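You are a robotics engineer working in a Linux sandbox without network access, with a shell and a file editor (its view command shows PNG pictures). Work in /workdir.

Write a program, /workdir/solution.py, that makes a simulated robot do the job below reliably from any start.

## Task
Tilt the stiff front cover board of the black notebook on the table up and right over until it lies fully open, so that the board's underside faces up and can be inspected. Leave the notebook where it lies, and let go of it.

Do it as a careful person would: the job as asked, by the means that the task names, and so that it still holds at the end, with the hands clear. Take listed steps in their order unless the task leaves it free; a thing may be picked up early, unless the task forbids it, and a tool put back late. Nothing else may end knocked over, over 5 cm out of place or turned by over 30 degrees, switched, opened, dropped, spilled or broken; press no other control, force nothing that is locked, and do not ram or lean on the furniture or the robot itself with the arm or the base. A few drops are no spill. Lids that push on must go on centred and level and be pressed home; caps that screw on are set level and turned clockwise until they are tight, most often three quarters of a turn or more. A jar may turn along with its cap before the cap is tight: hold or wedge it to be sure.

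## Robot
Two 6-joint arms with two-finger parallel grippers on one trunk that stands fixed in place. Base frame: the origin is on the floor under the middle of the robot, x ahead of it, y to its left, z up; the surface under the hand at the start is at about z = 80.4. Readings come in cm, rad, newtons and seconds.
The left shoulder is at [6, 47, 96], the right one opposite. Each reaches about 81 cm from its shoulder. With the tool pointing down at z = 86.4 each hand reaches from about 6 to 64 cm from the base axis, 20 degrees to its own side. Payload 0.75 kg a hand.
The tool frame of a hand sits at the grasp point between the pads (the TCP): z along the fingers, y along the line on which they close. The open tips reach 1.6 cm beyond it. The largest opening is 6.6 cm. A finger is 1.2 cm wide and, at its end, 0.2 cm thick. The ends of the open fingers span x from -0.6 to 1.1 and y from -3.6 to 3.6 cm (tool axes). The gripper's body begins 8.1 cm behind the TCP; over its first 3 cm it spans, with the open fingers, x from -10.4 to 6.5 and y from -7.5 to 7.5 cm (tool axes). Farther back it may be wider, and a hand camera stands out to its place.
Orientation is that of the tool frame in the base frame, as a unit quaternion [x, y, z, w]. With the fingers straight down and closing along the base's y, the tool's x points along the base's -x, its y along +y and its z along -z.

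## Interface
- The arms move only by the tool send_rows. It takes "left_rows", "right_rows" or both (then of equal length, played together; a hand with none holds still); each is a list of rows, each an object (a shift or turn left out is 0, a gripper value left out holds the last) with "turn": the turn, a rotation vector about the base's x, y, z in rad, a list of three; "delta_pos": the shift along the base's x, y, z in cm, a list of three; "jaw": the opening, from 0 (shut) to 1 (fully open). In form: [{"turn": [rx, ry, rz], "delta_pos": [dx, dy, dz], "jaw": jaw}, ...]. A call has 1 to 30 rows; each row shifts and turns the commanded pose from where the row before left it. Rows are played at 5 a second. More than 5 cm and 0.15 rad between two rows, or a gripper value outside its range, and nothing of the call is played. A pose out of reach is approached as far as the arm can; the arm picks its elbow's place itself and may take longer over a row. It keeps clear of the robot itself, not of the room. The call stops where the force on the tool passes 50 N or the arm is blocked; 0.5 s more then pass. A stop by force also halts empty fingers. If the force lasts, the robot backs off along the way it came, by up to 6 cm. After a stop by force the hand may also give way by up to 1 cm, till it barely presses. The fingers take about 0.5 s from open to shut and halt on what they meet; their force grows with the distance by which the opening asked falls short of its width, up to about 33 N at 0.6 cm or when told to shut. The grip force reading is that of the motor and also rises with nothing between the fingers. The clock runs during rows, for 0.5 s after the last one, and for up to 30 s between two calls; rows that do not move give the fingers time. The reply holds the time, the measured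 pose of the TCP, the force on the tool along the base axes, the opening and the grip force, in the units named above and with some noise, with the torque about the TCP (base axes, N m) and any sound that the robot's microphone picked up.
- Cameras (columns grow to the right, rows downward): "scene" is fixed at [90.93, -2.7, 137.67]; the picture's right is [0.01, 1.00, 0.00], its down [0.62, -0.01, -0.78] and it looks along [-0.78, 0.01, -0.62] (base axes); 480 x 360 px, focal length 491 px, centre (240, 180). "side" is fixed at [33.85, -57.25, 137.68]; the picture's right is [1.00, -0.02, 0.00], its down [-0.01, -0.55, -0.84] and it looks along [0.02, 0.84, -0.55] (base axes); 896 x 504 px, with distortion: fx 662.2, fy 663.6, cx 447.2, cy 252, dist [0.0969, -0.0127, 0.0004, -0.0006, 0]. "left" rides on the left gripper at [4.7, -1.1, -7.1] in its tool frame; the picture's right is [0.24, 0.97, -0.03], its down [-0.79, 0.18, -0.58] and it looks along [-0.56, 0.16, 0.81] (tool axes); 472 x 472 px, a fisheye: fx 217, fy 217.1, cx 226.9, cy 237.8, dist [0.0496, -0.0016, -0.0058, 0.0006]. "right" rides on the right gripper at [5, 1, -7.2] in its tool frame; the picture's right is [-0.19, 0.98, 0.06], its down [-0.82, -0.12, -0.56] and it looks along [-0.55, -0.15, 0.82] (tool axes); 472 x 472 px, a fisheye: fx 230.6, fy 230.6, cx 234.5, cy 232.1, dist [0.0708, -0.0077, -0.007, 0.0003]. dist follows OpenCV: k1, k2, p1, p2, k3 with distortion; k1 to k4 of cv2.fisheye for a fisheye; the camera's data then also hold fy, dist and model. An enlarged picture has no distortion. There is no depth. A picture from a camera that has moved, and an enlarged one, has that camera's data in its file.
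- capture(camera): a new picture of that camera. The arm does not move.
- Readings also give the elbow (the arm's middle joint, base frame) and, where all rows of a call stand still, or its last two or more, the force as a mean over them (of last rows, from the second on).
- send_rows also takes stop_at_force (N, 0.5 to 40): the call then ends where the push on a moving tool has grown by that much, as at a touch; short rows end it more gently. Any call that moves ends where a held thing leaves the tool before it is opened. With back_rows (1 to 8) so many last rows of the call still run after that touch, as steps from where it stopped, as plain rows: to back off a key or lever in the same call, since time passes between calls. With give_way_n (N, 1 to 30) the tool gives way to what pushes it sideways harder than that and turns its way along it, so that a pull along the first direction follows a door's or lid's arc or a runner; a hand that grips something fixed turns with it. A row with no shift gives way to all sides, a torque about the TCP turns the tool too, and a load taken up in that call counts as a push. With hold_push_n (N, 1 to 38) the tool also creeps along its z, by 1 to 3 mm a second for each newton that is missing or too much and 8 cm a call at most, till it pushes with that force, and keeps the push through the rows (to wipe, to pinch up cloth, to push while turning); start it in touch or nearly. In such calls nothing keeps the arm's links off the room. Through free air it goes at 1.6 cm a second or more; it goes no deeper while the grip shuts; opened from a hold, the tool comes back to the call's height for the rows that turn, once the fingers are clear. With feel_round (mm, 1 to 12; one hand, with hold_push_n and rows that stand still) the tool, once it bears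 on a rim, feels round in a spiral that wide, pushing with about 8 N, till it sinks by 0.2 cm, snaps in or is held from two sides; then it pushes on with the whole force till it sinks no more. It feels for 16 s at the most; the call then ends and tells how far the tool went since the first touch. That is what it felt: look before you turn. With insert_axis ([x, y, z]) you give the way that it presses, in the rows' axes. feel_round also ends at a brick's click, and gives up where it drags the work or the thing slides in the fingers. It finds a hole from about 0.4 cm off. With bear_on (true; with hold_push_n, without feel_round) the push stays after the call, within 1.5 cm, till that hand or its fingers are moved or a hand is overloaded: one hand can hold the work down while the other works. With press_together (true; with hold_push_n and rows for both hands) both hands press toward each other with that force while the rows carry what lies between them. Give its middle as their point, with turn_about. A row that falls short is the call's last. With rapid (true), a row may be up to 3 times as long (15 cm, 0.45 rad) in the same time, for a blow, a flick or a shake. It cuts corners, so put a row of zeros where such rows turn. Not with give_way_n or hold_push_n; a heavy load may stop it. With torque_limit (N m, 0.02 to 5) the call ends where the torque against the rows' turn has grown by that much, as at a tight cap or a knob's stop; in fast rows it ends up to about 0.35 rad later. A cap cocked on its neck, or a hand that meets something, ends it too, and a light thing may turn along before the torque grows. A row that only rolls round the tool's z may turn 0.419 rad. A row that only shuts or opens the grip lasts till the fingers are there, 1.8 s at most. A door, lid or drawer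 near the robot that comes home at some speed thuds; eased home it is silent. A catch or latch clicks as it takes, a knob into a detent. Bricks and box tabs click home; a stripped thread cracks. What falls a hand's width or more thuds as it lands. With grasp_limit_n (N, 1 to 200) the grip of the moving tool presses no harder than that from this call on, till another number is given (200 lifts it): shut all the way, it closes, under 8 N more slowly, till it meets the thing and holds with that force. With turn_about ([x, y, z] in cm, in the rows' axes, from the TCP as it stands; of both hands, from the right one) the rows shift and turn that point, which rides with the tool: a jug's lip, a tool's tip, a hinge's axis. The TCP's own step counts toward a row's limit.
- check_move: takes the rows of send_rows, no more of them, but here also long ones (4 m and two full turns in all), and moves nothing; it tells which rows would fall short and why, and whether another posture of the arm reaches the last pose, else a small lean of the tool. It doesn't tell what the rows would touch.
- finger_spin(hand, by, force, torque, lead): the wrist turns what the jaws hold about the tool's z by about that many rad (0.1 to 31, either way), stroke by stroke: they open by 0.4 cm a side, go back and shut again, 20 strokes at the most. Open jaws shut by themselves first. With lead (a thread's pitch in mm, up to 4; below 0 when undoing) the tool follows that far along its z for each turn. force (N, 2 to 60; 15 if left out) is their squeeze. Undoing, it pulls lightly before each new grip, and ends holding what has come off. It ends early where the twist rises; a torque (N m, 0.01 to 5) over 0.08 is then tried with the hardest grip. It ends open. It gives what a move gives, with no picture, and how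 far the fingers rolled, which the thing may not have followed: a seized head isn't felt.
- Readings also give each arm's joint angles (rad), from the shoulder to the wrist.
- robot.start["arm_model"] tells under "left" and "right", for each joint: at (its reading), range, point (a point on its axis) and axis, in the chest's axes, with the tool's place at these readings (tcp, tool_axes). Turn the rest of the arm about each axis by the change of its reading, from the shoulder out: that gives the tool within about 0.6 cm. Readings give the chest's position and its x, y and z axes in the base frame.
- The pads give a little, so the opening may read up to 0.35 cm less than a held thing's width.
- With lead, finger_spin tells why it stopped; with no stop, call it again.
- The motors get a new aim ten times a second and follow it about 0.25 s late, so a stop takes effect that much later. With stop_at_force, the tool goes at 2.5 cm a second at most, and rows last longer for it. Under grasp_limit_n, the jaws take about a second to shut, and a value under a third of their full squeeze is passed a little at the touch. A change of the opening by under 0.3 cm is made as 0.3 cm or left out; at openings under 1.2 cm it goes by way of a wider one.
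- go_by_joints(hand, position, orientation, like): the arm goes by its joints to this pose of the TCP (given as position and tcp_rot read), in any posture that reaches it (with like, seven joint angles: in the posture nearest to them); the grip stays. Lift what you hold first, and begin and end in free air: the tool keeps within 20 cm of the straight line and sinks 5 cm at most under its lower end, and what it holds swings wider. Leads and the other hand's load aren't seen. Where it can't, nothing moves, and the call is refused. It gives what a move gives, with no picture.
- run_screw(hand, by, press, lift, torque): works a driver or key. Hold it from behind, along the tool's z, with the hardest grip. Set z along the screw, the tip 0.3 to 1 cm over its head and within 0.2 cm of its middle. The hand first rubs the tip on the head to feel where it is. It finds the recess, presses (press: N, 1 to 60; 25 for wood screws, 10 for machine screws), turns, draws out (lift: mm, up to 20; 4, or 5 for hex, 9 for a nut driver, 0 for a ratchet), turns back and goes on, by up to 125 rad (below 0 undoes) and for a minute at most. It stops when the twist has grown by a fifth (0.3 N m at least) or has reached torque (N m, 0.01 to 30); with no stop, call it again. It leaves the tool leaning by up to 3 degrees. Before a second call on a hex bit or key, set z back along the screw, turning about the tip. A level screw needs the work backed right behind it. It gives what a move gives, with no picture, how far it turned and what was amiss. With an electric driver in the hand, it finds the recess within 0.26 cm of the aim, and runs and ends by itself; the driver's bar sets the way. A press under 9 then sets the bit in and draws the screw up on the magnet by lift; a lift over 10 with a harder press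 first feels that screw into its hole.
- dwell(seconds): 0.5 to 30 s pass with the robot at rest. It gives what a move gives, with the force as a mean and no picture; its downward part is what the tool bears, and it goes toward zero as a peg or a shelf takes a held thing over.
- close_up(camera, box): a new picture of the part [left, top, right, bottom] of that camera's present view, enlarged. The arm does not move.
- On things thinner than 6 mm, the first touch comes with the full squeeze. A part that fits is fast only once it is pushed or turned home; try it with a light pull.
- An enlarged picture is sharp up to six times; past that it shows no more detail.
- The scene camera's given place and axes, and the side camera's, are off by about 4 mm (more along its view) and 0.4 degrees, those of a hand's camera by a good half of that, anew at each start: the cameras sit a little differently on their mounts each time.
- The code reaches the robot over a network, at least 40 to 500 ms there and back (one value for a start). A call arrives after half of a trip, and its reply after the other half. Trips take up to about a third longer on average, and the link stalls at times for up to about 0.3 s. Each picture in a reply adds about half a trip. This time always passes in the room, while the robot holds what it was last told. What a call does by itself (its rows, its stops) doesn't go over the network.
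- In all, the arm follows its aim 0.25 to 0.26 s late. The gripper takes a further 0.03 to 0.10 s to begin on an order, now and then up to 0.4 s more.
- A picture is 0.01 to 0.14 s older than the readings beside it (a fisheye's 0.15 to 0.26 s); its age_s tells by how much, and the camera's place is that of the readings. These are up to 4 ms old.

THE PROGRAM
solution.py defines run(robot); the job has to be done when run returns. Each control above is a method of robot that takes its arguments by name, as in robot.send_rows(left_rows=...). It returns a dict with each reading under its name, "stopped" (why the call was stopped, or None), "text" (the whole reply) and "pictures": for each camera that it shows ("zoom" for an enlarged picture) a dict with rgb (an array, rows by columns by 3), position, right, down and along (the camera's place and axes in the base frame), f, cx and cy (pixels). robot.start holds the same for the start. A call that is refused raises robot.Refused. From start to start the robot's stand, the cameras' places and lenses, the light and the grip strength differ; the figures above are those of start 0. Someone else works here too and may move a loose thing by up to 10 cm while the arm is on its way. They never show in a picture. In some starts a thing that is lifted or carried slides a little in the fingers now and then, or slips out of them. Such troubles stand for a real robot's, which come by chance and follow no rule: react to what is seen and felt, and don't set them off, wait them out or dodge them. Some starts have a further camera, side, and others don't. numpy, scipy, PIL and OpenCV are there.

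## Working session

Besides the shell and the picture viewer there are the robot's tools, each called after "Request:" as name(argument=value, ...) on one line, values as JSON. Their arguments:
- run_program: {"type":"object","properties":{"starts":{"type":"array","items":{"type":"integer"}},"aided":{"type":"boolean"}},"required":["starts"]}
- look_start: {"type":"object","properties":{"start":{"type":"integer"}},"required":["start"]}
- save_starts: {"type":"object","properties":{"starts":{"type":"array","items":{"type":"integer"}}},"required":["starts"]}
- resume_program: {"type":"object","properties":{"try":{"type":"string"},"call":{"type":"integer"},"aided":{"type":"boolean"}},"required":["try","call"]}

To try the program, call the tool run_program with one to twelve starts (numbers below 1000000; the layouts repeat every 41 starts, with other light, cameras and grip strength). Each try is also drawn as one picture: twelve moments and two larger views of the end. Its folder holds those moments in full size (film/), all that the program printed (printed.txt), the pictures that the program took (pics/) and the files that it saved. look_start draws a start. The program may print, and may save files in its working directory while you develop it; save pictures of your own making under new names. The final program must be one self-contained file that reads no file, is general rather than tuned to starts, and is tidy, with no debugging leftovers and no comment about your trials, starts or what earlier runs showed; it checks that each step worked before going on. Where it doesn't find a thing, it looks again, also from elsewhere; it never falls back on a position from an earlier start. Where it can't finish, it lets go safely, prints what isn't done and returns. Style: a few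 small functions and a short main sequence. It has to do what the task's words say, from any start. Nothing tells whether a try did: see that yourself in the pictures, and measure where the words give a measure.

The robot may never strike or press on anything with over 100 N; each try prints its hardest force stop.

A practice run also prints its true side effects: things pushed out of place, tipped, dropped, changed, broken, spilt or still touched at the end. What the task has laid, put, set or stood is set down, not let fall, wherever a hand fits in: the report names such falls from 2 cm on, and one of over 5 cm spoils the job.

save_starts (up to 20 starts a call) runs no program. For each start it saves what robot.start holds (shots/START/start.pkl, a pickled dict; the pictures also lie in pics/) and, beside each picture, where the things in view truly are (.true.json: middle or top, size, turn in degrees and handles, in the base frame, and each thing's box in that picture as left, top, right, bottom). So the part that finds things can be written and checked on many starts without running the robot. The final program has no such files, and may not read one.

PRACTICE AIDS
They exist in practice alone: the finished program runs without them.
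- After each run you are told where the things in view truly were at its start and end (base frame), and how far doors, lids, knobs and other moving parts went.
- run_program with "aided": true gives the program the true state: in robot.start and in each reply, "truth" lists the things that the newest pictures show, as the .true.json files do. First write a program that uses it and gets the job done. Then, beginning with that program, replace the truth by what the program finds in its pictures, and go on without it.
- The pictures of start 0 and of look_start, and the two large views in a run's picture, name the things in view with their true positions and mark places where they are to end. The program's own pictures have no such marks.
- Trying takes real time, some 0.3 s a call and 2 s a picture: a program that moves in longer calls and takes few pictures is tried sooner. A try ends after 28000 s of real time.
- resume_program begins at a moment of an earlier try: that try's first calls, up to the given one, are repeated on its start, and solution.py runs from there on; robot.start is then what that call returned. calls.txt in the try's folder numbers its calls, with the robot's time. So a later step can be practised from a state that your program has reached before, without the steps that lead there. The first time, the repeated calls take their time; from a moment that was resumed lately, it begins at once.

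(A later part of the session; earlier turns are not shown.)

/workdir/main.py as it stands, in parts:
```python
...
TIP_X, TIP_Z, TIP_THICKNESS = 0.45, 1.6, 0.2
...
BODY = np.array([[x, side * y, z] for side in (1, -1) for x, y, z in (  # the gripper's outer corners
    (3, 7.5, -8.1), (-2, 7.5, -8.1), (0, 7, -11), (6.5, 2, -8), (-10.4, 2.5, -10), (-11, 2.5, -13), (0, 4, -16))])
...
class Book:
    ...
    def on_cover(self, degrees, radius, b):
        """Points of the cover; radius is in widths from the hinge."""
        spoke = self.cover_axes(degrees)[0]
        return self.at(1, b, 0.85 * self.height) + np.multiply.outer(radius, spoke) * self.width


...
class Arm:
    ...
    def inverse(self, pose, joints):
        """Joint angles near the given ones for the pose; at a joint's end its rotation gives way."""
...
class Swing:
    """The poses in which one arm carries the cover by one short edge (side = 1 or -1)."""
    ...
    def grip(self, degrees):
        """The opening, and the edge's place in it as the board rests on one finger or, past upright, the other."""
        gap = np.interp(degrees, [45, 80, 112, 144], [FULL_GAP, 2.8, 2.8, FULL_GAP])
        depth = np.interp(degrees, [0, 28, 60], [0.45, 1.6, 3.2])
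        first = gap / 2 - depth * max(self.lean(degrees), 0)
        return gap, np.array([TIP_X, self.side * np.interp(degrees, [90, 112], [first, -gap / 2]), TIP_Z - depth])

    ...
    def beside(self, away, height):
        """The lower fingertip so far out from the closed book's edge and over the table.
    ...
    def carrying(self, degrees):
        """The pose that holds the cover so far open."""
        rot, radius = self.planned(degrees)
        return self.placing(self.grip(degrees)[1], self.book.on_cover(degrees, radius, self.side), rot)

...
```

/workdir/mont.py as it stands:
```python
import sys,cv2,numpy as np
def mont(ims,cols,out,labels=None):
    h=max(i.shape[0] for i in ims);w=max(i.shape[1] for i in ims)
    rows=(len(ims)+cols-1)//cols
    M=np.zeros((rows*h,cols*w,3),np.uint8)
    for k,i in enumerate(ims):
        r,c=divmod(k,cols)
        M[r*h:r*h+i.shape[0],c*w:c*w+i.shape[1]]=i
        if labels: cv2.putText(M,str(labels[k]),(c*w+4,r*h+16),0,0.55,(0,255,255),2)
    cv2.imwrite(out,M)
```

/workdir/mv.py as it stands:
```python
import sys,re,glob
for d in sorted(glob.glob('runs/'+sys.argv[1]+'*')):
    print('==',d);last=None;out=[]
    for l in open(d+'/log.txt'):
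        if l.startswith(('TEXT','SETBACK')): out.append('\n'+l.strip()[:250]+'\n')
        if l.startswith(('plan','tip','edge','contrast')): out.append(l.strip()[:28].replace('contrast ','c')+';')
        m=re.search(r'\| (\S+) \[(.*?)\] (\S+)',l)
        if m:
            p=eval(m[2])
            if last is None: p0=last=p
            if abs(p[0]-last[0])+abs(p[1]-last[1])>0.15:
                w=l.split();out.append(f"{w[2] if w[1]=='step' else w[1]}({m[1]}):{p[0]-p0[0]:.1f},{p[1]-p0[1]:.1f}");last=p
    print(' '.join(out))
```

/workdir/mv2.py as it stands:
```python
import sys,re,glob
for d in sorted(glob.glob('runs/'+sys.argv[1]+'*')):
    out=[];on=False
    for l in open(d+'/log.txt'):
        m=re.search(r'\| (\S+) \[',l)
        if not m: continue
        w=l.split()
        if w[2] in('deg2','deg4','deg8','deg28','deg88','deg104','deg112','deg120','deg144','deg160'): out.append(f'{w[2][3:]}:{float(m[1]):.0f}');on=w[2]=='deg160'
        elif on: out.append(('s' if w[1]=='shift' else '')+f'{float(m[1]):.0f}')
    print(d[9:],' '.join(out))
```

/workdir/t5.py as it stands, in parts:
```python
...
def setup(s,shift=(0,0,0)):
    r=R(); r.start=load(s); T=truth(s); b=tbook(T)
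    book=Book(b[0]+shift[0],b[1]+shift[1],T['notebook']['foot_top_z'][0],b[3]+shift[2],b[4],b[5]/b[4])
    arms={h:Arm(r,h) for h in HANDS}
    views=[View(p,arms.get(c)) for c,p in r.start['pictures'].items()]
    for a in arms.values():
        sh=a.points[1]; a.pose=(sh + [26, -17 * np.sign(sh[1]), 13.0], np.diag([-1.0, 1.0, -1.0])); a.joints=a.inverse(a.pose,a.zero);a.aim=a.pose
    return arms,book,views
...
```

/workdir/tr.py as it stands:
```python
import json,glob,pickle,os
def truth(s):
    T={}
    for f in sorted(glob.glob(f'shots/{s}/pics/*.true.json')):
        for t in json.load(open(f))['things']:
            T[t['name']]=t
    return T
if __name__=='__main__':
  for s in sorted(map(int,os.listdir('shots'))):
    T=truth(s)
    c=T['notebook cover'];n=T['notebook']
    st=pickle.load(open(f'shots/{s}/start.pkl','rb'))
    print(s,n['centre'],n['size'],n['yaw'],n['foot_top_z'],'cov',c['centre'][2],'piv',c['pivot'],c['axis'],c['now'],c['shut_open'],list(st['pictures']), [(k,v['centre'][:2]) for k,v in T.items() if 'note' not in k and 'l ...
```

```bash
cd /workdir && python mv.py 022; python mv2.py 022; cp main.py main_v6.py
```

```text
== runs/022_start1
plan left 1 0.33 0 [0.7  0.7; tip [ 0.18 -0.16  0.55]; edge -0.06; deg28(25.4):-0.1,-0.4 c48 4.81; deg136(132.3):-0.1,-0.6 deg144(143.1):-0.2,-0.7 deg160(160.7):-0.3,-0.9 c160 4.84; shift(173.3):-0.2,-1.1 deg166(171.6):-0.3,-1.2 deg166(174.5):-0.3,-0.8 deg166(175.7):-0.3,-0.5 c180 4.72; c180 2.8; c180 4.38; c180 3.62;
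== runs/022_start11
plan left 1 1.27 0 [0.7  0.7; tip [ 0.14 -0.15  0.39]; edge -0.04; deg28(25.0):0.0,-0.2 c48 3.93; c160 4.84; deg166(166.2):-0.3,-0.4 shift(167.2):-0.2,-0.5 c180 3.07; c180 2.55; c180 0.0; c180 4.05;
== runs/022_start13
plan left 1 0.38 0 [0.7  0.7; tip [ 0.3  -0.34  0.07]; edge 0.02; deg28(28.6):0.0,-0.2 c48 4.57; deg136(133.4):-0.2,-0.3 deg152(153.9):-0.1,-0.4 c160 4.56; shift(171.2):-0.1,-0.6 shift(171.4):0.0,-0.7 c180 2.99; c180 2.81; c180 3.88; c180 4.34;
== runs/022_start17
plan left 1 0.26 0 [0.7  0.7; tip [ 0.07 -0.06 -0.08]; edge -0.02; deg28(26.1):0.4,-1.0 deg36(32.0):0.8,-1.2 deg44(37.7):1.0,-1.2 c48 4.39; deg56(47.5):1.2,-1.3 deg64(54.0):1.3,-1.4 deg80(63.1):1.5,-1.4 deg152(149.3):1.0,-1.7 c160 4.68; shift(174.3):1.0,-1.9 c180 3.31; c180 3.45; c180 2.46; c180 4.53;
== runs/022_start35
plan left 1 0.37 0 [0.7  0.7; tip [ 0.02 -0.03  0.01]; edge -0.04; c48 5.49; c160 3.9; c180 2.96; c180 0.0; c180 0.0; c180 4.37;
== runs/022_start36
plan left 1 0.16 0 [0.7  0.7; tip [-0.03  0.03 -0.1 ]; edge 0.0; c48 4.97; deg144(143.1):0.0,-0.2 deg160(159.5):-0.1,-0.3 c160 4.6; deg166(165.1):0.0,-0.4 deg166(171.2):-0.1,-0.5 c180 3.29; c180 0.99; c180 0.0; c180 3.14;
== runs/022_start38
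plan left 1 0.15 0 [0.7  0.7; tip [-0.02  0.02 -0.01]; edge -0.06; deg28(27.4):0.0,-0.2 c48 4.28; c160 4.88; shift(172.6):0.0,-0.4 c180 2.98; c180 0.0; c180 0.0; c180 4.18;
== runs/022_start40
plan left 1 0.39 0 [0.7  0.7; tip [ 0.1  -0.11 -0.16]; edge -0.02; deg28(27.8):-0.1,-0.1 c48 5.09; c160 4.71; shift(169.7):0.0,-0.3 c180 3.09; c180 1.82; c180 4.44; c180 3.51;
== runs/022_start42
plan left 1 0.34 0 [0.7  0.7; tip [ 0.33 -0.3  -0.11]; edge -0.02; deg28(27.6):-0.1,-0.3 c48 4.54; deg144(137.5):-0.1,-0.5 deg152(146.7):-0.2,-0.7 deg160(156.5):-0.2,-0.9 c160 4.75; deg166(163.9):-0.4,-0.9 shift(170.2):-0.5,-1.0 deg166(169.2):-0.4,-1.1 deg166(173.9):-0.4,-0.9 c180 4.8; c180 2.9; c180 4.27; c180 3.01;
== runs/022_start7
plan left 1 0.39 0 [0.55 0.6; tip [ 0.07 -0.08  0.44]; edge -0.04; deg28(27.7):0.0,-0.4 c48 4.73; deg152(157.9):0.1,-0.5 c160 4.46; c180 2.52; c180 2.72; c180 4.13; c180 4.5;
== runs/022_start8
plan left 1 0.21 0 [0.7  0.7; tip [ 0.1  -0.11 -0.09]; edge -0.02; deg28(27.5):0.2,-0.6 deg32(30.8):0.3,-0.7 deg40(37.3):0.4,-0.8 deg48(44.5):0.5,-0.9 c48 4.18; deg136(126.6):0.3,-1.0 deg144(137.1):0.2,-1.2 c160 4.02; deg166(167.2):0.0,-1.3 shift(178.8):-0.1,-1.4 shift(179.0):0.0,-1.5 deg166(177.6):-0.2,-1.2 deg166(179.9):0.3,-0.7 c180 3.29; c180 0.0; c180 0.0; c180 3.84;
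== runs/022_start9
plan left 1 1.2 0 [0.7  0.73; tip [ 0.31 -0.32 -0.12]; edge -0.04; c48 4.41; deg136(127.4):-0.1,-0.2 deg144(143.0):-0.4,-0.3 deg160(156.5):-0.5,-0.4 c160 4.75; deg166(161.3):-0.6,-0.5 c180 4.14; c180 3.32; c180 0.0; c180 3.11;
start1 28:25 88:83 104:87 112:89 120:92 144:143 160:161 167 s169 s171 s173 s173 s173 s173 s173 s173 s173 s173 s173 s173 s174 s174 s174 s174 s170 172 174 176 180 180 180 180
start11 28:25 88:87 104:110 112:111 120:120 144:148 160:162 166 s168 s168 s168 s167 s168 s168 s168 s169 s169 s168 s167 s165 168 172 177 180 180 180 180
start13 28:29 88:81 104:83 112:86 120:89 144:146 160:164 171 s171 s171 s171 s171 s172 s172 s172 s171 s172 s172 s173 s173 s174 s174 s172 174 179 179 179 179 179 179
start17 28:26 88:70 104:74 112:76 120:79 144:103 160:162 172 s174 s177 s180 s180 s180 s180 s180 s180 s180 s180 s180 s180 s180 s180 s180 s180 s178 180 180 180 180 180 180 180
start35 28:28 88:79 104:84 112:87 120:91 144:137 160:158 162 s163 s165 s167 s169 s169 s169 s170 s170 s170 s170 s170 s170 s170 s170 s170 s170 s170 s170 s170 s170 s170 s169 s166 171 176 179 179 179 179 179
start36 28:26 88:87 104:92 112:110 120:118 144:143 160:160 165 s168 s171 s173 s173 s173 s173 s173 s173 s173 s173 s173 s173 s173 s173 s174 s174 s172 s170 171 180 180 180 180 180 180
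start38 28:27 88:87 104:92 112:99 120:121 144:145 160:163 168 s170 s172 s173 s173 s173 s173 s173 s173 s173 s172 s172 s173 s173 s173 s173 s174 s174 s172 s170 172 180 180 180 180 180 180
start40 28:28 88:85 104:86 112:88 120:90 144:141 160:161 167 s169 s170 s170 s170 s170 s170 s170 s170 s170 s170 s170 s170 s170 s171 s169 s167 171 177 179 179 179 179 179
start42 28:28 88:84 104:86 112:89 120:90 144:138 160:156 164 s166 s169 s171 s172 s172 s172 s172 s172 s172 s172 s172 s172 s172 s172 s172 s170 s167 169 174 175 180 180 180 180
start7 28:28 88:91 104:114 112:116 120:125 144:151 160:165 172 s174 s174 s174 s174 s174 s174 s174 s174 s174 s174 s174 s175 s175 s174 s172 174 180 180 180 180 180 180
start8 28:28 88:77 104:82 112:85 120:88 144:137 160:159 167 s168 s170 s172 s174 s175 s179 s179 s179 s179 s179 s179 s179 s179 s179 s179 s179 s179 s179 s180 s180 s180 s180 s178 178 180 180 180 180 180 180
start9 28:25 88:82 104:86 112:88 120:91 144:143 160:156 161 s161 s161 s162 s162 s162 s163 s163 s163 s162 s159 164 166 168 179 179 179 179
```

```bash
cd /workdir && cat show.py; ls runs/022_start17/pics | tr '\n' ' '; grep -n capture runs/022_start17/calls.txt | tr '\n' ' '; echo; grep -n capture runs/020_start43/calls.txt | head -50 | cut -c1-50 | tr '\n' ' '
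```

```text
from mont import *
import glob,sys
d=sys.argv[1];pat=sys.argv[2] if len(sys.argv)>2 else ''
F=[f for f in sorted(glob.glob(f'runs/{d}*/pics/*{pat}*.png')) if '/000_' not in f]
if len(sys.argv)>3: F=eval('F['+sys.argv[3]+']')
def rd(f):
    i=cv2.imread(f);s=min(1,480/i.shape[1]);i=cv2.resize(i,None,fx=s,fy=s,interpolation=cv2.INTER_AREA)
    return np.uint8(255*(i/255.)**0.7)
mont([rd(f) for f in F],4,'my/z.png',[f.split('/')[-1] for f in F])
000_left.json 000_left.png 000_right.json 000_right.png 000_scene.json 000_scene.png 000_side.json 000_side.png 001_scene.json 001_scene.png 002_right.json 002_right.png 003_left.json 003_left.png 004_side.json 004_side.png 008_scene.json 008_scene.png 009_right.json 009_right.png 010_left.json 010_left.png 011_side.json 011_side.png 015_scene.json 015_scene.png 016_right.json 016_right.png 017_left.json 017_left.png 018_side.json 018_side.png 019_left.json 019_left.png 021_left.json 021_left.png 028_left.json 028_left.png 041_left.json 041_left.png 057_left.json 057_left.png 076_left.json 076_left.png 108_scene.json 108_scene.png 109_right.json 109_right.png 110_left.json 110_left.png 111_side.json 111_side.png 1:1 0.1 s capture 2:2 0.4 s capture 3:3 0.7 s capture 4:4 0.9 s capture 7:7 9.0 s capture 8:8 9.3 s capture 9:9 9.6 s capture 10:10 9.8 s capture 13:13 19.5 s capture 14:14 19.8 s capture 15:15 20.1 s capture 16:16 20.3 s capture 17:17 20.8 s capture 19:19 22.8 s capture 25:25 28.5 s capture 36:36 39.0 s capture 49:49 60.7 s capture 64:64 81.2 s capture 90:90 113.7 s capture 91:91 114.0 s capture 92:92 114.3 s capture 93:93 114.5 s capture 
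1:1 0.2 s capture 2:2 0.8 s capture 3:3 1.4 s capture 4:4 2.0 s capture 7:7 12.3 s capture 8:8 12.9 s capture 9:9 13.5 s capture 10:10 14.1 s capture 15:15 28.2 s capture 16:16 28.8 s capture 17:17 29.4 s capture 18:18 30.0 s capture 19:19 30.9 s capture 21:21 33.4 s capture 28:28 42.1 s capture 42:42 59.5 s capture 56:56 88.9 s capture 71:71 120.8 s capture 72:72 121.4 s capture 73:73 122.0 s capture 74:74 122.6 s capture 77:77 131.2 s capture 78:78 131.8 s capture 79:79 132.4 s capture 80:80 133.0 s capture 85:85 146.9 s capture 86:86 147.5 s capture 87:87 148.1 s capture 88:88 148.7 s capture 89:89 149.6 s capture 91:91 152.1 s capture 99:99 161.6 s capture 112:112 177.3 s capture 126:126 206.1 s capture 141:141 234.2 s capture 150:150 255.9 s capture 151:151 256.5 s capture 152:152 257.1 s capture 153:153 257.7 s capture 154:154 258.3 s capture 155:155 258.9 s capture 156:156 259.4 s capture 157:157 260.0 s capture 160:160 268.7 s capture 161:161 269.3 s capture 162:162 269.9 s capture 163:163 270.5 s capture 167:167 283.2 s capture 168:168 283.8 s capture 169:169 284.4 s capture 
```

```bash
cd /workdir && grep -A32 '^edge' runs/022_start17/log.txt | cut -c1-230
```

```text
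edge -0.02
40.5 step bes0.7,0.7 err [0.06 0.15 0.07] gap 6.59 F [ -1.4   2.3 -10. ] | -0.0 [41.4, 10.8, 77.5] -180.0 J [0.365, 0.452, 2.36, 1.576, 0.923, -1.208] lag [7, -4, -31, -24, -7, 13]
42.0 step bes0.45,0.7 err [ 0.06  0.17 -0.13] gap 6.59 F [ 3.1 -2.2  5.9] | -0.0 [41.4, 10.8, 77.5] -180.0 J [0.358, 0.475, 2.367, 1.623, 0.953, -1.246] lag [1, 24, -8, 1, 5, -12]
43.1 step bes0.2,0.7 err [ 0.02  0.05 -0.03] gap 6.59 F [ 3.1 -2.8  6.4] | -0.0 [41.4, 10.8, 77.5] -180.0 J [0.358, 0.489, 2.391, 1.705, 0.984, -1.311] lag [-2, 27, -14, -14, 8, 1]
44.0 step bes-0.05,0.7 err [-0.05 -0.05 -0.06] gap 6.59 F [ 3.7 -3.1  6.3] | -0.0 [41.4, 10.8, 77.5] -180.0 J [0.351, 0.517, 2.4, 1.754, 1.03, -1.353] lag [-3, 23, -9, -6, 4, -7]
44.8 step bes-0.3,0.7 err [-0.04 -0.04 -0.  ] gap 6.59 F [ 3.8 -2.6  5.7] | -0.0 [41.4, 10.7, 77.5] -180.0 J [0.351, 0.538, 2.417, 1.819, 1.07, -1.408] lag [-5, 25, -12, -12, 5, 0]
53.0 step deg28 err [-0.12 -0.23  0.14] gap 6.59 F [ 6.2 -0.1  5.2] | 26.1 [41.8, 9.8, 77.5] 180.0 J [0.311, 0.665, 2.48, 2.119, 1.529, -1.1] lag [-10, 37, -21, -31, 13, -5]
54.7 step deg32 err [-0.19 -0.21 -0.04] gap 6.59 F [ -5.9   0.8 -11.8] | 28.6 [41.9, 9.8, 77.5] 179.0 J [0.311, 0.63, 2.473, 2.117, 1.478, -1.0] lag [-16, 1, -32, -35, 4, -8]
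56.0 step deg36 err [ 0.22  0.11 -0.09] gap 6.59 F [ -6.   -0.2 -12.5] | 32.0 [42.2, 9.6, 77.5] 178.0 J [0.305, 0.597, 2.466, 2.135, 1.431, -0.904] lag [-15, 2, -32, -29, 11, -5]
57.5 step deg40 err [-0.3  -0.45 -0.05] gap 6.59 F [ -3.9   3.4 -11.4] | 34.5 [42.2, 9.6, 77.5] 178.0 J [0.326, 0.562, 2.452, 2.129, 1.381, -0.798] lag [-10, 0, -28, -34, 11, -7]
58.8 step deg44 err [-0.12  0.02 -0.08] gap 6.59 F [ -6.4   0.5 -11.2] | 37.7 [42.4, 9.6, 77.5] 177.0 J [0.314, 0.527, 2.442, 2.119, 1.323, -0.695] lag [-14, 2, -30, -25, 14, -3]
60.5 step deg48 err [-0.14 -0.14 -0.06] gap 6.32 F [ -3.1   3.4 -11.2] | 41.1 [42.4, 9.6, 77.5] 177.0 J [0.328, 0.499, 2.428, 2.128, 1.26, -0.588] lag [-8, 3, -30, -25, 17, -5]
contrast 48 4.39
62.8 step deg56 err [-0.1  -0.17 -0.06] gap 5.3 F [ -3.8   2.2 -11.8] | 47.5 [42.6, 9.5, 77.5] 176.0 J [0.34, 0.454, 2.388, 2.094, 1.131, -0.377] lag [-12, 7, -28, -25, 29, -9]
64.8 step deg64 err [ 0.1   0.01 -0.08] gap 4.45 F [-0.4 -0.1 -9.4] | 54.0 [42.7, 9.4, 77.5] 176.0 J [0.337, 0.431, 2.334, 2.021, 1.023, -0.154] lag [-14, 5, -23, -18, 31, -14]
66.1 step deg72 err [-0.13  0.01 -0.16] gap 3.63 F [ -2.7  -0.4 -10.7] | 58.2 [42.8, 9.4, 77.5] 175.0 J [0.337, 0.415, 2.283, 1.909, 0.935, 0.089] lag [-14, 3, -26, -13, 28, -15]
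67.8 step deg80 err [-0.18  0.09 -0.21] gap 2.77 F [ -1.5  -0.2 -10.7] | 63.1 [42.9, 9.4, 77.5] 175.0 J [0.333, 0.414, 2.211, 1.742, 0.869, 0.368] lag [-11, 1, -22, 10, 26, -29]
69.7 step deg88 err [-0.09  0.05  0.07] gap 2.77 F [-11.1   3.4   4.4] | 70.2 [42.9, 9.3, 77.5] 175.0 J [0.326, 0.426, 2.117, 1.552, 0.84, 0.67] lag [-12, 35, -18, 24, 25, -41]
71.0 step deg96 err [-0.08  0.07 -0.03] gap 2.77 F [-11.8   2.2   5.4] | 71.7 [42.9, 9.3, 77.5] 175.0 J [0.318, 0.463, 2.058, 1.456, 0.873, 0.874] lag [-9, 31, -19, 20, 23, -32]
72.3 step deg104 err [-0.03 -0.03 -0.05] gap 2.73 F [-11.8   2.    5. ] | 73.9 [42.9, 9.3, 77.5] 175.0 J [0.318, 0.492, 2.007, 1.384, 0.904, 1.066] lag [-12, 31, -16, 25, 27, -41]
73.6 step deg112 err [-0.03  0.05 -0.04] gap 2.77 F [-12.1   3.    4.4] | 76.3 [42.9, 9.3, 77.5] 175.0 J [0.312, 0.522, 1.958, 1.319, 0.949, 1.246] lag [-12, 31, -15, 32, 26, -48]
74.8 step deg120 err [-0.09  0.03 -0.  ] gap 3.74 F [-12.1   2.8   4.6] | 79.1 [42.9, 9.3, 77.5] 175.0 J [0.305, 0.562, 1.894, 1.264, 1.011, 1.415] lag [-11, 30, -15, 31, 19, -39]
75.9 step deg128 err [-0.01 -0.02 -0.02] gap 4.68 F [-12.7   2.9   4.7] | 84.0 [42.9, 9.3, 77.5] 175.0 J [0.305, 0.593, 1.831, 1.216, 1.047, 1.607] lag [-11, 27, -12, 31, 17, -40]
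77.0 step deg136 err [-0.12  0.04 -0.09] gap 5.69 F [-11.3   5.    4.7] | 88.6 [42.9, 9.3, 77.5] 175.0 J [0.305, 0.613, 1.813, 1.243, 1.049, 1.742] lag [-6, 20, -7, 38, 1, -36]
78.3 step deg144 err [ 0.01  0.13 -0.07] gap 6.59 F [-10.3   5.    6.3] | 103.1 [42.9, 9.3, 77.5] 175.0 J [0.309, 0.625, 1.801, 1.274, 1.019, 1.876] lag [-3, 21, -4, 47, -6, -44]
79.8 step deg152 err [-0.01  0.19 -0.18] gap 6.59 F [-12.5   6.1   4.4] | 149.3 [42.4, 9.1, 77.5] 177.0 J [0.312, 0.649, 1.784, 1.299, 0.983, 2.0] lag [0, 20, -8, 45, -4, -42]
81.0 step deg160 err [-0.12  0.14 -0.19] gap 6.59 F [-12.5   5.5   6. ] | 162.2 [42.3, 9.1, 77.5] 177.0 J [0.323, 0.668, 1.756, 1.278, 0.946, 2.15] lag [-1, 19, -7, 42, -6, -43]
contrast 160 4.68
82.6 step deg166 err [ 0.02  0.01 -0.21] gap 6.59 F [-12.7   5.2   5.3] | 171.8 [42.4, 9.0, 77.5] 176.0 J [0.333, 0.691, 1.719, 1.243, 0.92, 2.283] lag [-1, 11, 5, 52, -13, -57]
83.5 shift [46.46 17.05 80.28] gap 6.59 F [-5.   2.5  5.5] | 174.3 [42.4, 8.9, 77.5] 176.0
84.4 shift [46.44 17.08 80.  ] gap 6.59 F [-8.1  4.2  6. ] | 177.3 [42.4, 8.9, 77.5] 176.0
85.2 shift [46.43 17.07 79.75] gap 6.59 F [-7.9  3.8  6.2] | 179.6 [42.4, 8.9, 77.5] 176.0
86.1 shift [46.45 17.07 79.68] gap 6.55 F [-10.    6.    9.4] | 179.6 [42.4, 8.9, 77.5] 176.0
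```

```bash
cd /workdir && ls runs/020_start43/pics/*left.png | tr '\n' ' ' | sed 's#runs/020_start43/pics/##g'; ls runs/022_start35/pics/*left.png| tr '\n' ' '; cat > crop.py <<'EOF'
import cv2,sys,numpy as np
ims=[]
for f in sys.argv[1:]:
    i=cv2.imread(f)[100:400,172:472]
    i=cv2.resize(i,None,fx=2,fy=2,interpolation=cv2.INTER_CUBIC); ims.append(np.uint8(255*(i/255.)**0.6))
cv2.imwrite('my/z.png',np.hstack(ims))
EOF
```

```text
000_left.png 003_left.png 011_left.png 021_left.png 023_left.png 025_left.png 034_left.png 051_left.png 070_left.png 091_left.png 098_left.png 108_left.png 110_left.png 112_left.png 121_left.png 136_left.png 153_left.png 170_left.png 183_left.png 187_left.png 193_left.png 200_left.png 202_left.png 204_left.png 214_left.png 228_left.png 245_left.png 262_left.png 274_left.png 278_left.png 284_left.png 290_left.png 292_left.png 294_left.png 302_left.png 315_left.png 332_left.png 348_left.png 360_left.png 364_left.png 370_left.png 376_left.png 378_left.png 380_left.png runs/022_start35/pics/000_left.png runs/022_start35/pics/003_left.png runs/022_start35/pics/010_left.png runs/022_start35/pics/017_left.png runs/022_start35/pics/019_left.png runs/022_start35/pics/021_left.png runs/022_start35/pics/030_left.png runs/022_start35/pics/042_left.png runs/022_start35/pics/058_left.png runs/022_start35/pics/077_left.png runs/022_start35/pics/118_left.png 
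```

```bash
cd /workdir && python crop.py runs/022_start35/pics/058_left.png runs/022_start17/pics/057_left.png runs/020_start43/pics/153_left.png
```

```text
(no output)
```

View /workdir/my/z.png

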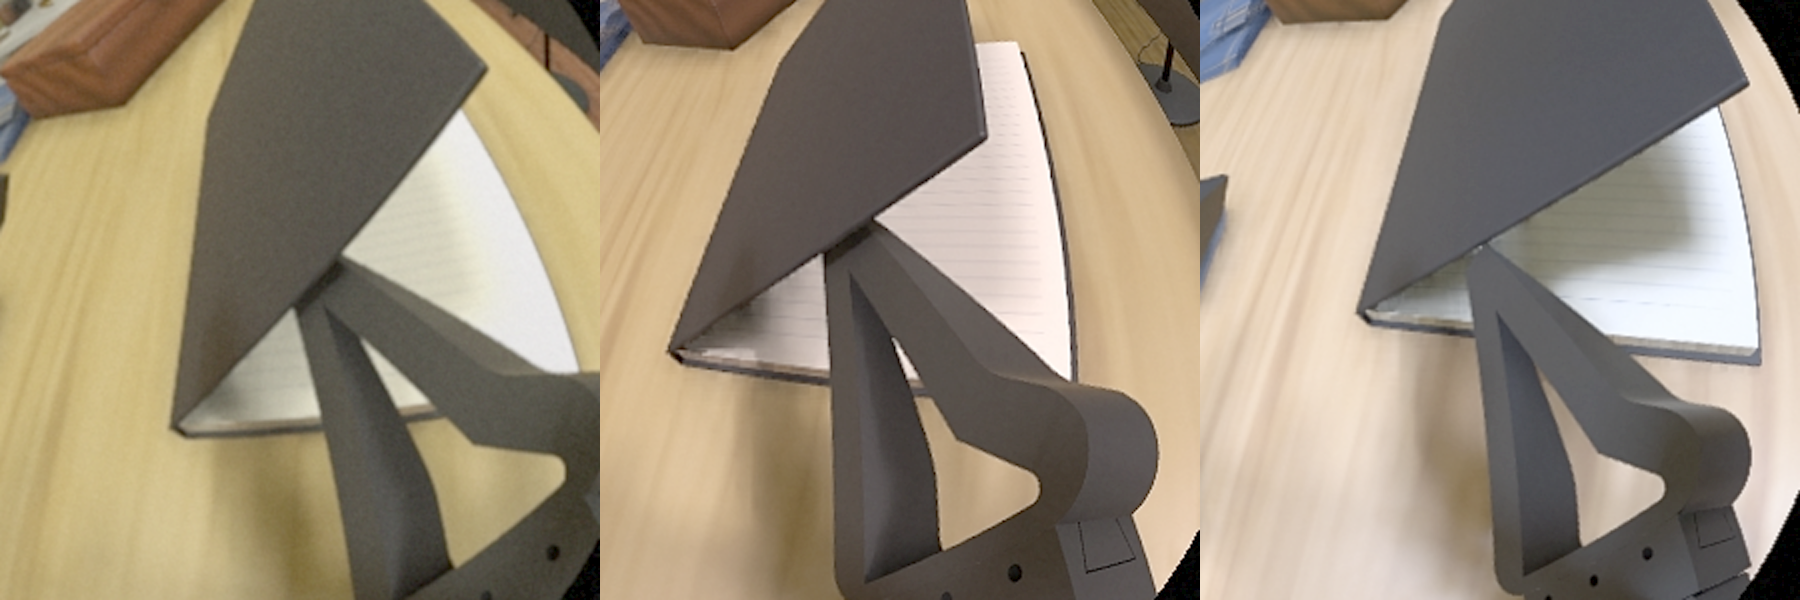

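```bash
cd /workdir && python - <<'EOF'
import cv2,numpy as np
ims=[]
for n in ('136','153','245','332'):
    i=cv2.imread(f'runs/020_start43/pics/{n}_left.png')[190:270,272:352]
    i=cv2.resize(i,None,fx=6,fy=6,interpolation=cv2.INTER_CUBIC); ims.append(np.uint8(255*(i/255.)**0.6))
cv2.imwrite('my/z.png',np.hstack(ims))
EOF
grep -n "bes-0.05\|bes-0.3\|deg28 \|^aim\|^tip" runs/020_start43/log.txt | cut -c1-150 | tail -32
```

```text
14:aim [40.575, 67.855, 77.346, 0.012, 15.716, 1.372] [1.44, 0.67, -1.66]
21:aim [40.667, 67.914, 77.236, 0.012, 15.716, 1.371] [1.63, 0.56, -1.77]
22:tip [ 0.06 -0.06 -0.17]
36:aim [40.71, 67.913, 77.24, 0.013, 15.716, 1.37] [1.6, 0.58, -1.84]
42:67.6 step bes-0.05,0.7 err [-0.09  0.01 -0.13] gap 6.6 F [ 14.   23.7 -10.2] | -0.0 [48.4, 67.5, 77.6] -179.0 J [-1.035, 1.133, 0.895, 0.789, 1.932
43:69.1 step bes-0.3,0.7 err [-0.17 -0.12  0.07] gap 6.6 F [ 6.5 11.3 -2.8] | -0.0 [48.4, 67.2, 77.6] -179.0 J [-1.042, 1.131, 0.916, 0.822, 1.937, -0
44:80.6 step deg28 err [-0.06 -0.23  0.06] gap 6.6 F [ 11.   21.1 -11.6] | -0.0 [48.4, 67.2, 77.6] -179.0 J [-1.087, 1.117, 1.025, 1.168, 1.925, -0.22
76:aim [40.504, 67.359, 77.497, 0.015, 15.699, 1.377] [0.87, 0.57, -1.45]
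78:aim [40.587, 67.557, 77.337, 0.016, 15.699, 1.374] [1.36, 0.59, -1.65]
87:aim [40.67, 67.604, 77.278, 0.016, 15.699, 1.373] [1.58, 0.57, -1.79]
88:tip [ 0.03 -0.03 -0.21]
101:aim [40.715, 67.629, 77.277, 0.016, 15.699, 1.371] [1.54, 0.51, -1.8]
107:185.1 step bes-0.05,0.7 err [0.03 0.06 0.32] gap 6.6 F [-1.3 -2.3  3.1] | 0.1 [48.4, 67.2, 77.6] -179.0 J [-1.025, 1.117, 0.906, 0.778, 1.939, -0.
108:186.4 step bes-0.3,0.7 err [0.03 0.12 0.11] gap 6.6 F [0.5 1.2 4. ] | -0.0 [48.4, 67.1, 77.6] -179.0 J [-1.035, 1.127, 0.916, 0.813, 1.937, -0.796
109:197.2 step deg28 err [-0.08 -0.34 -0.67] gap 6.6 F [ 10.3  20.6 -11.8] | 22.4 [48.8, 64.9, 77.6] -180.0 J [-1.08, 1.131, 1.025, 1.161, 1.934, -0.2
154:aim [42.389, 64.656, 77.411, -0.102, 15.723, 1.375] [1.14, 0.7, -1.37]
156:aim [42.565, 64.849, 77.317, -0.102, 15.723, 1.374] [1.55, 0.65, -1.53]
166:aim [42.635, 64.893, 77.248, -0.102, 15.723, 1.372] [1.72, 0.48, -1.71]
167:tip [ 0.11 -0.12 -0.17]
180:aim [42.7, 64.908, 77.294, -0.101, 15.723, 1.371] [1.65, 0.44, -1.8]
188:325.4 step bes-0.05,0.7 err [-0.13 -0.06 -0.  ] gap 6.56 F [-3.1 -4.1  3.8] | -0.0 [50.2, 63.4, 77.6] 174.0 J [-0.942, 1.124, 0.906, 0.803, 1.913,
189:326.8 step bes-0.3,0.7 err [-0.01 -0.03  0.11] gap 6.56 F [2.6 2.1 3.4] | -0.0 [50.2, 63.2, 77.6] 174.0 J [-0.949, 1.127, 0.918, 0.838, 1.913, -0.
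190:338.4 step deg28 err [-0.    0.14  0.27] gap 6.56 F [ 13.   19.4 -10.8] | 28.5 [50.4, 61.8, 77.6] 174.0 J [-0.99, 1.126, 0.981, 1.166, 1.923, -0.2
234:aim [45.034, 62.079, 77.317, -0.289, 15.756, 1.36] [1.81, 0.34, -1.27]
236:aim [45.156, 62.112, 77.251, -0.288, 15.756, 1.36] [1.91, 0.3, -1.6]
245:aim [45.248, 62.111, 77.151, -0.288, 15.756, 1.36] [2.09, 0.33, -1.74]
246:tip [-0.02  0.02 -0.04]
258:aim [45.305, 62.118, 77.185, -0.288, 15.756, 1.36] [2.04, 0.28, -1.82]
266:463.0 step bes-0.05,0.7 err [0.07 0.16 0.49] gap 6.6 F [-3.1 -4.3  2.9] | 1.0 [52.5, 59.1, 77.6] 164.0 J [-0.887, 1.098, 0.942, 0.833, 1.878, -0.7
267:464.3 step bes-0.3,0.7 err [-0.11  0.04  0.18] gap 6.6 F [2.4 0.6 3.2] | -0.0 [52.4, 58.9, 77.6] 164.0 J [-0.894, 1.114, 0.949, 0.857, 1.89, -0.77
268:474.1 step deg28 err [-0.33  0.09 -0.7 ] gap 6.6 F [ 14.3  20.9 -11.7] | 23.5 [52.5, 57.4, 77.6] 164.0 J [-0.909, 1.126, 0.951, 1.14, 1.937, -0.19
312:aim [46.893, 58.99, 77.329, -0.418, 15.766, 1.359] [1.98, 0.18, -1.27]
```

View /workdir/my/z.png

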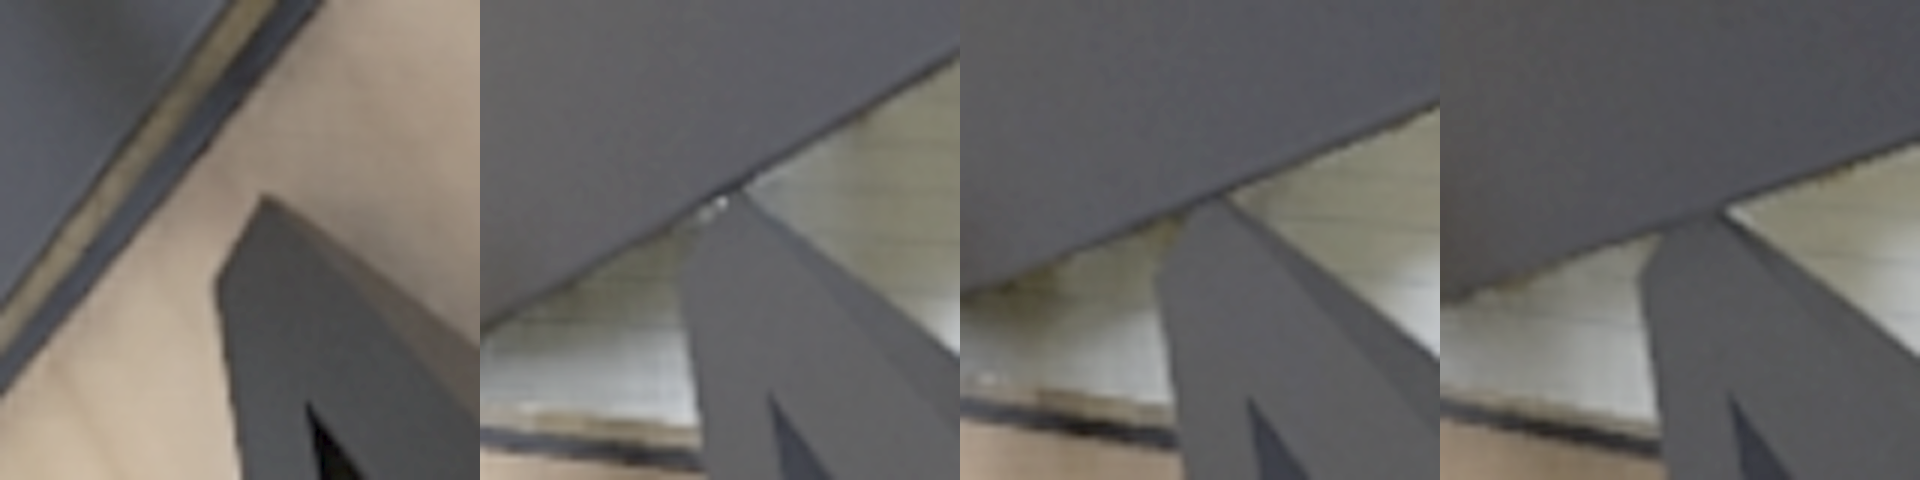

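```bash
cd /workdir && cat > t15.py <<'EOF'
from t5 import *
np.set_printoptions(precision=2)
s=int(sys.argv[1])
arms,book,views=setup(s)
for rad,sl in eval(sys.argv[2]):
    w=Swing(arms['left'],book,1,rad,sl);a=w.arm;h=.55*book.height;j=a.inverse(w.beside(3,12),a.zero)
    print(s,rad,sl,'strain %.2f'%w.strain,a.inverse(w.carrying(0),j))
    for n,p in [(f'b{x}',w.beside(x,h)) for x in(.7,.2,-.3)]+[(d,w.carrying(d)) for d in eval(sys.argv[3])]:
        k=a.inverse(p,j);tip=p[0]+p[1]@[TIP_X,(w.grip(n)[0] if not isinstance(n,str) else 6.6)/2,TIP_Z]-book.on_cover(0,0,1)
        print('  ',n,'out %.2f rad %.2f'%(tip@w.out,np.hypot(tip[2],tip@book.back)),((k-j)*1000).round().astype(int),'room %.1f'%(BODY@p[1].T+p[0]-book.foot)[:,2].min());j=k
EOF
python t15.py 43 "[(.7,25),(.7,35)]" "(0,7,14,21,28,40)"; python t15.py 17 "[(.7,0)]" "(0,14,28,40,56,64,72,80,88,104,120)"
```

```text
43 0.7 25 strain 1.41 [-1.12  0.99  1.24  0.85  1.75 -1.05]
   b0.7 out 0.70 rad 11.14 [  53   87  175 -144 -259 -276] room 2.3
   b0.2 out 0.20 rad 11.14 [-20  19  11  67  22  44] room 1.5
   b-0.3 out -0.30 rad 11.14 [-19  17  19  68  16  41] room 0.7
   0 out -0.36 rad 10.94 [-3  4 -1 23  8 20] room 0.7
   7 out -0.60 rad 10.76 [ -8   5 -11  67  38 171] room 1.5
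   14 out -0.82 rad 10.54 [ -7 -10  17  75   3 179] room 2.1
   21 out -1.01 rad 10.29 [ -5 -25  40  76 -30 184] room 2.7
   28 out -1.16 rad 10.02 [ -3 -32  56  74 -56 185] room 3.4
   40 out -1.60 rad 9.60 [ 61 -52 -48 -81 -55 249] room 6.3
43 0.7 35 strain 1.41 [-1.16  0.9   1.42  0.93  1.6  -1.15]
   b0.7 out 0.70 rad 11.14 [  52  114  143 -108 -243 -290] room 2.2
   b0.2 out 0.20 rad 11.14 [-19  18  15  66  22  48] room 1.4
   b-0.3 out -0.30 rad 11.14 [-18  16  22  67  17  45] room 0.7
   0 out -0.32 rad 10.88 [-2  5 -3 23  8 23] room 0.7
   7 out -0.53 rad 10.66 [ -7  -7   3  60  24 168] room 1.6
   14 out -0.71 rad 10.41 [ -4 -17  21  69  -4 183] room 2.6
   21 out -0.84 rad 10.13 [  0 -28  35  70 -34 198] room 3.2
   28 out -0.96 rad 9.84 [  3 -30  45  72 -55 210] room 3.9
   40 out -1.38 rad 9.40 [  72  -40  -87 -120  -38  271] room 6.9
17 0.7 0 strain 0.25 [ 0.32  0.54  2.43  1.87  1.09 -1.39]
   b0.7 out 0.70 rad 10.51 [ 126  387  -81  162 -131 -320] room 2.7
   b0.2 out 0.20 rad 10.51 [ -12   35   35  132   64 -111] room 1.9
   b-0.3 out -0.30 rad 10.51 [ -6  44  31 121  80 -99] room 1.1
   0 out -0.41 rad 10.48 [ -2   7  10  29  25 -20] room 1.0
   14 out -0.99 rad 10.78 [-35  53  51 133 231 105] room 1.1
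   28 out -1.55 rad 10.24 [  0  77   3 148 213 202] room 1.4
   40 out -2.09 rad 9.82 [  16 -118  -20   29 -163  315] room 2.5
   56 out -2.77 rad 8.98 [  22 -105  -72  -39 -251  419] room 3.2
   64 out -2.89 rad 8.43 [   3  -26  -52  -75 -115  225] room 3.5
   72 out -2.83 rad 7.94 [  -4  -14  -60 -120  -95  249] room 4.0
   80 out -2.76 rad 7.45 [  -4    0  -71 -158  -67  275] room 4.7
   88 out -2.69 rad 6.96 [ -10   22  -96 -198  -26  304] room 5.4
   104 out -3.04 rad 6.40 [ -14   66 -112 -184   72  404] room 4.8
   120 out -3.62 rad 6.50 [ -12   70 -116 -124  103  359] room 4.9
```

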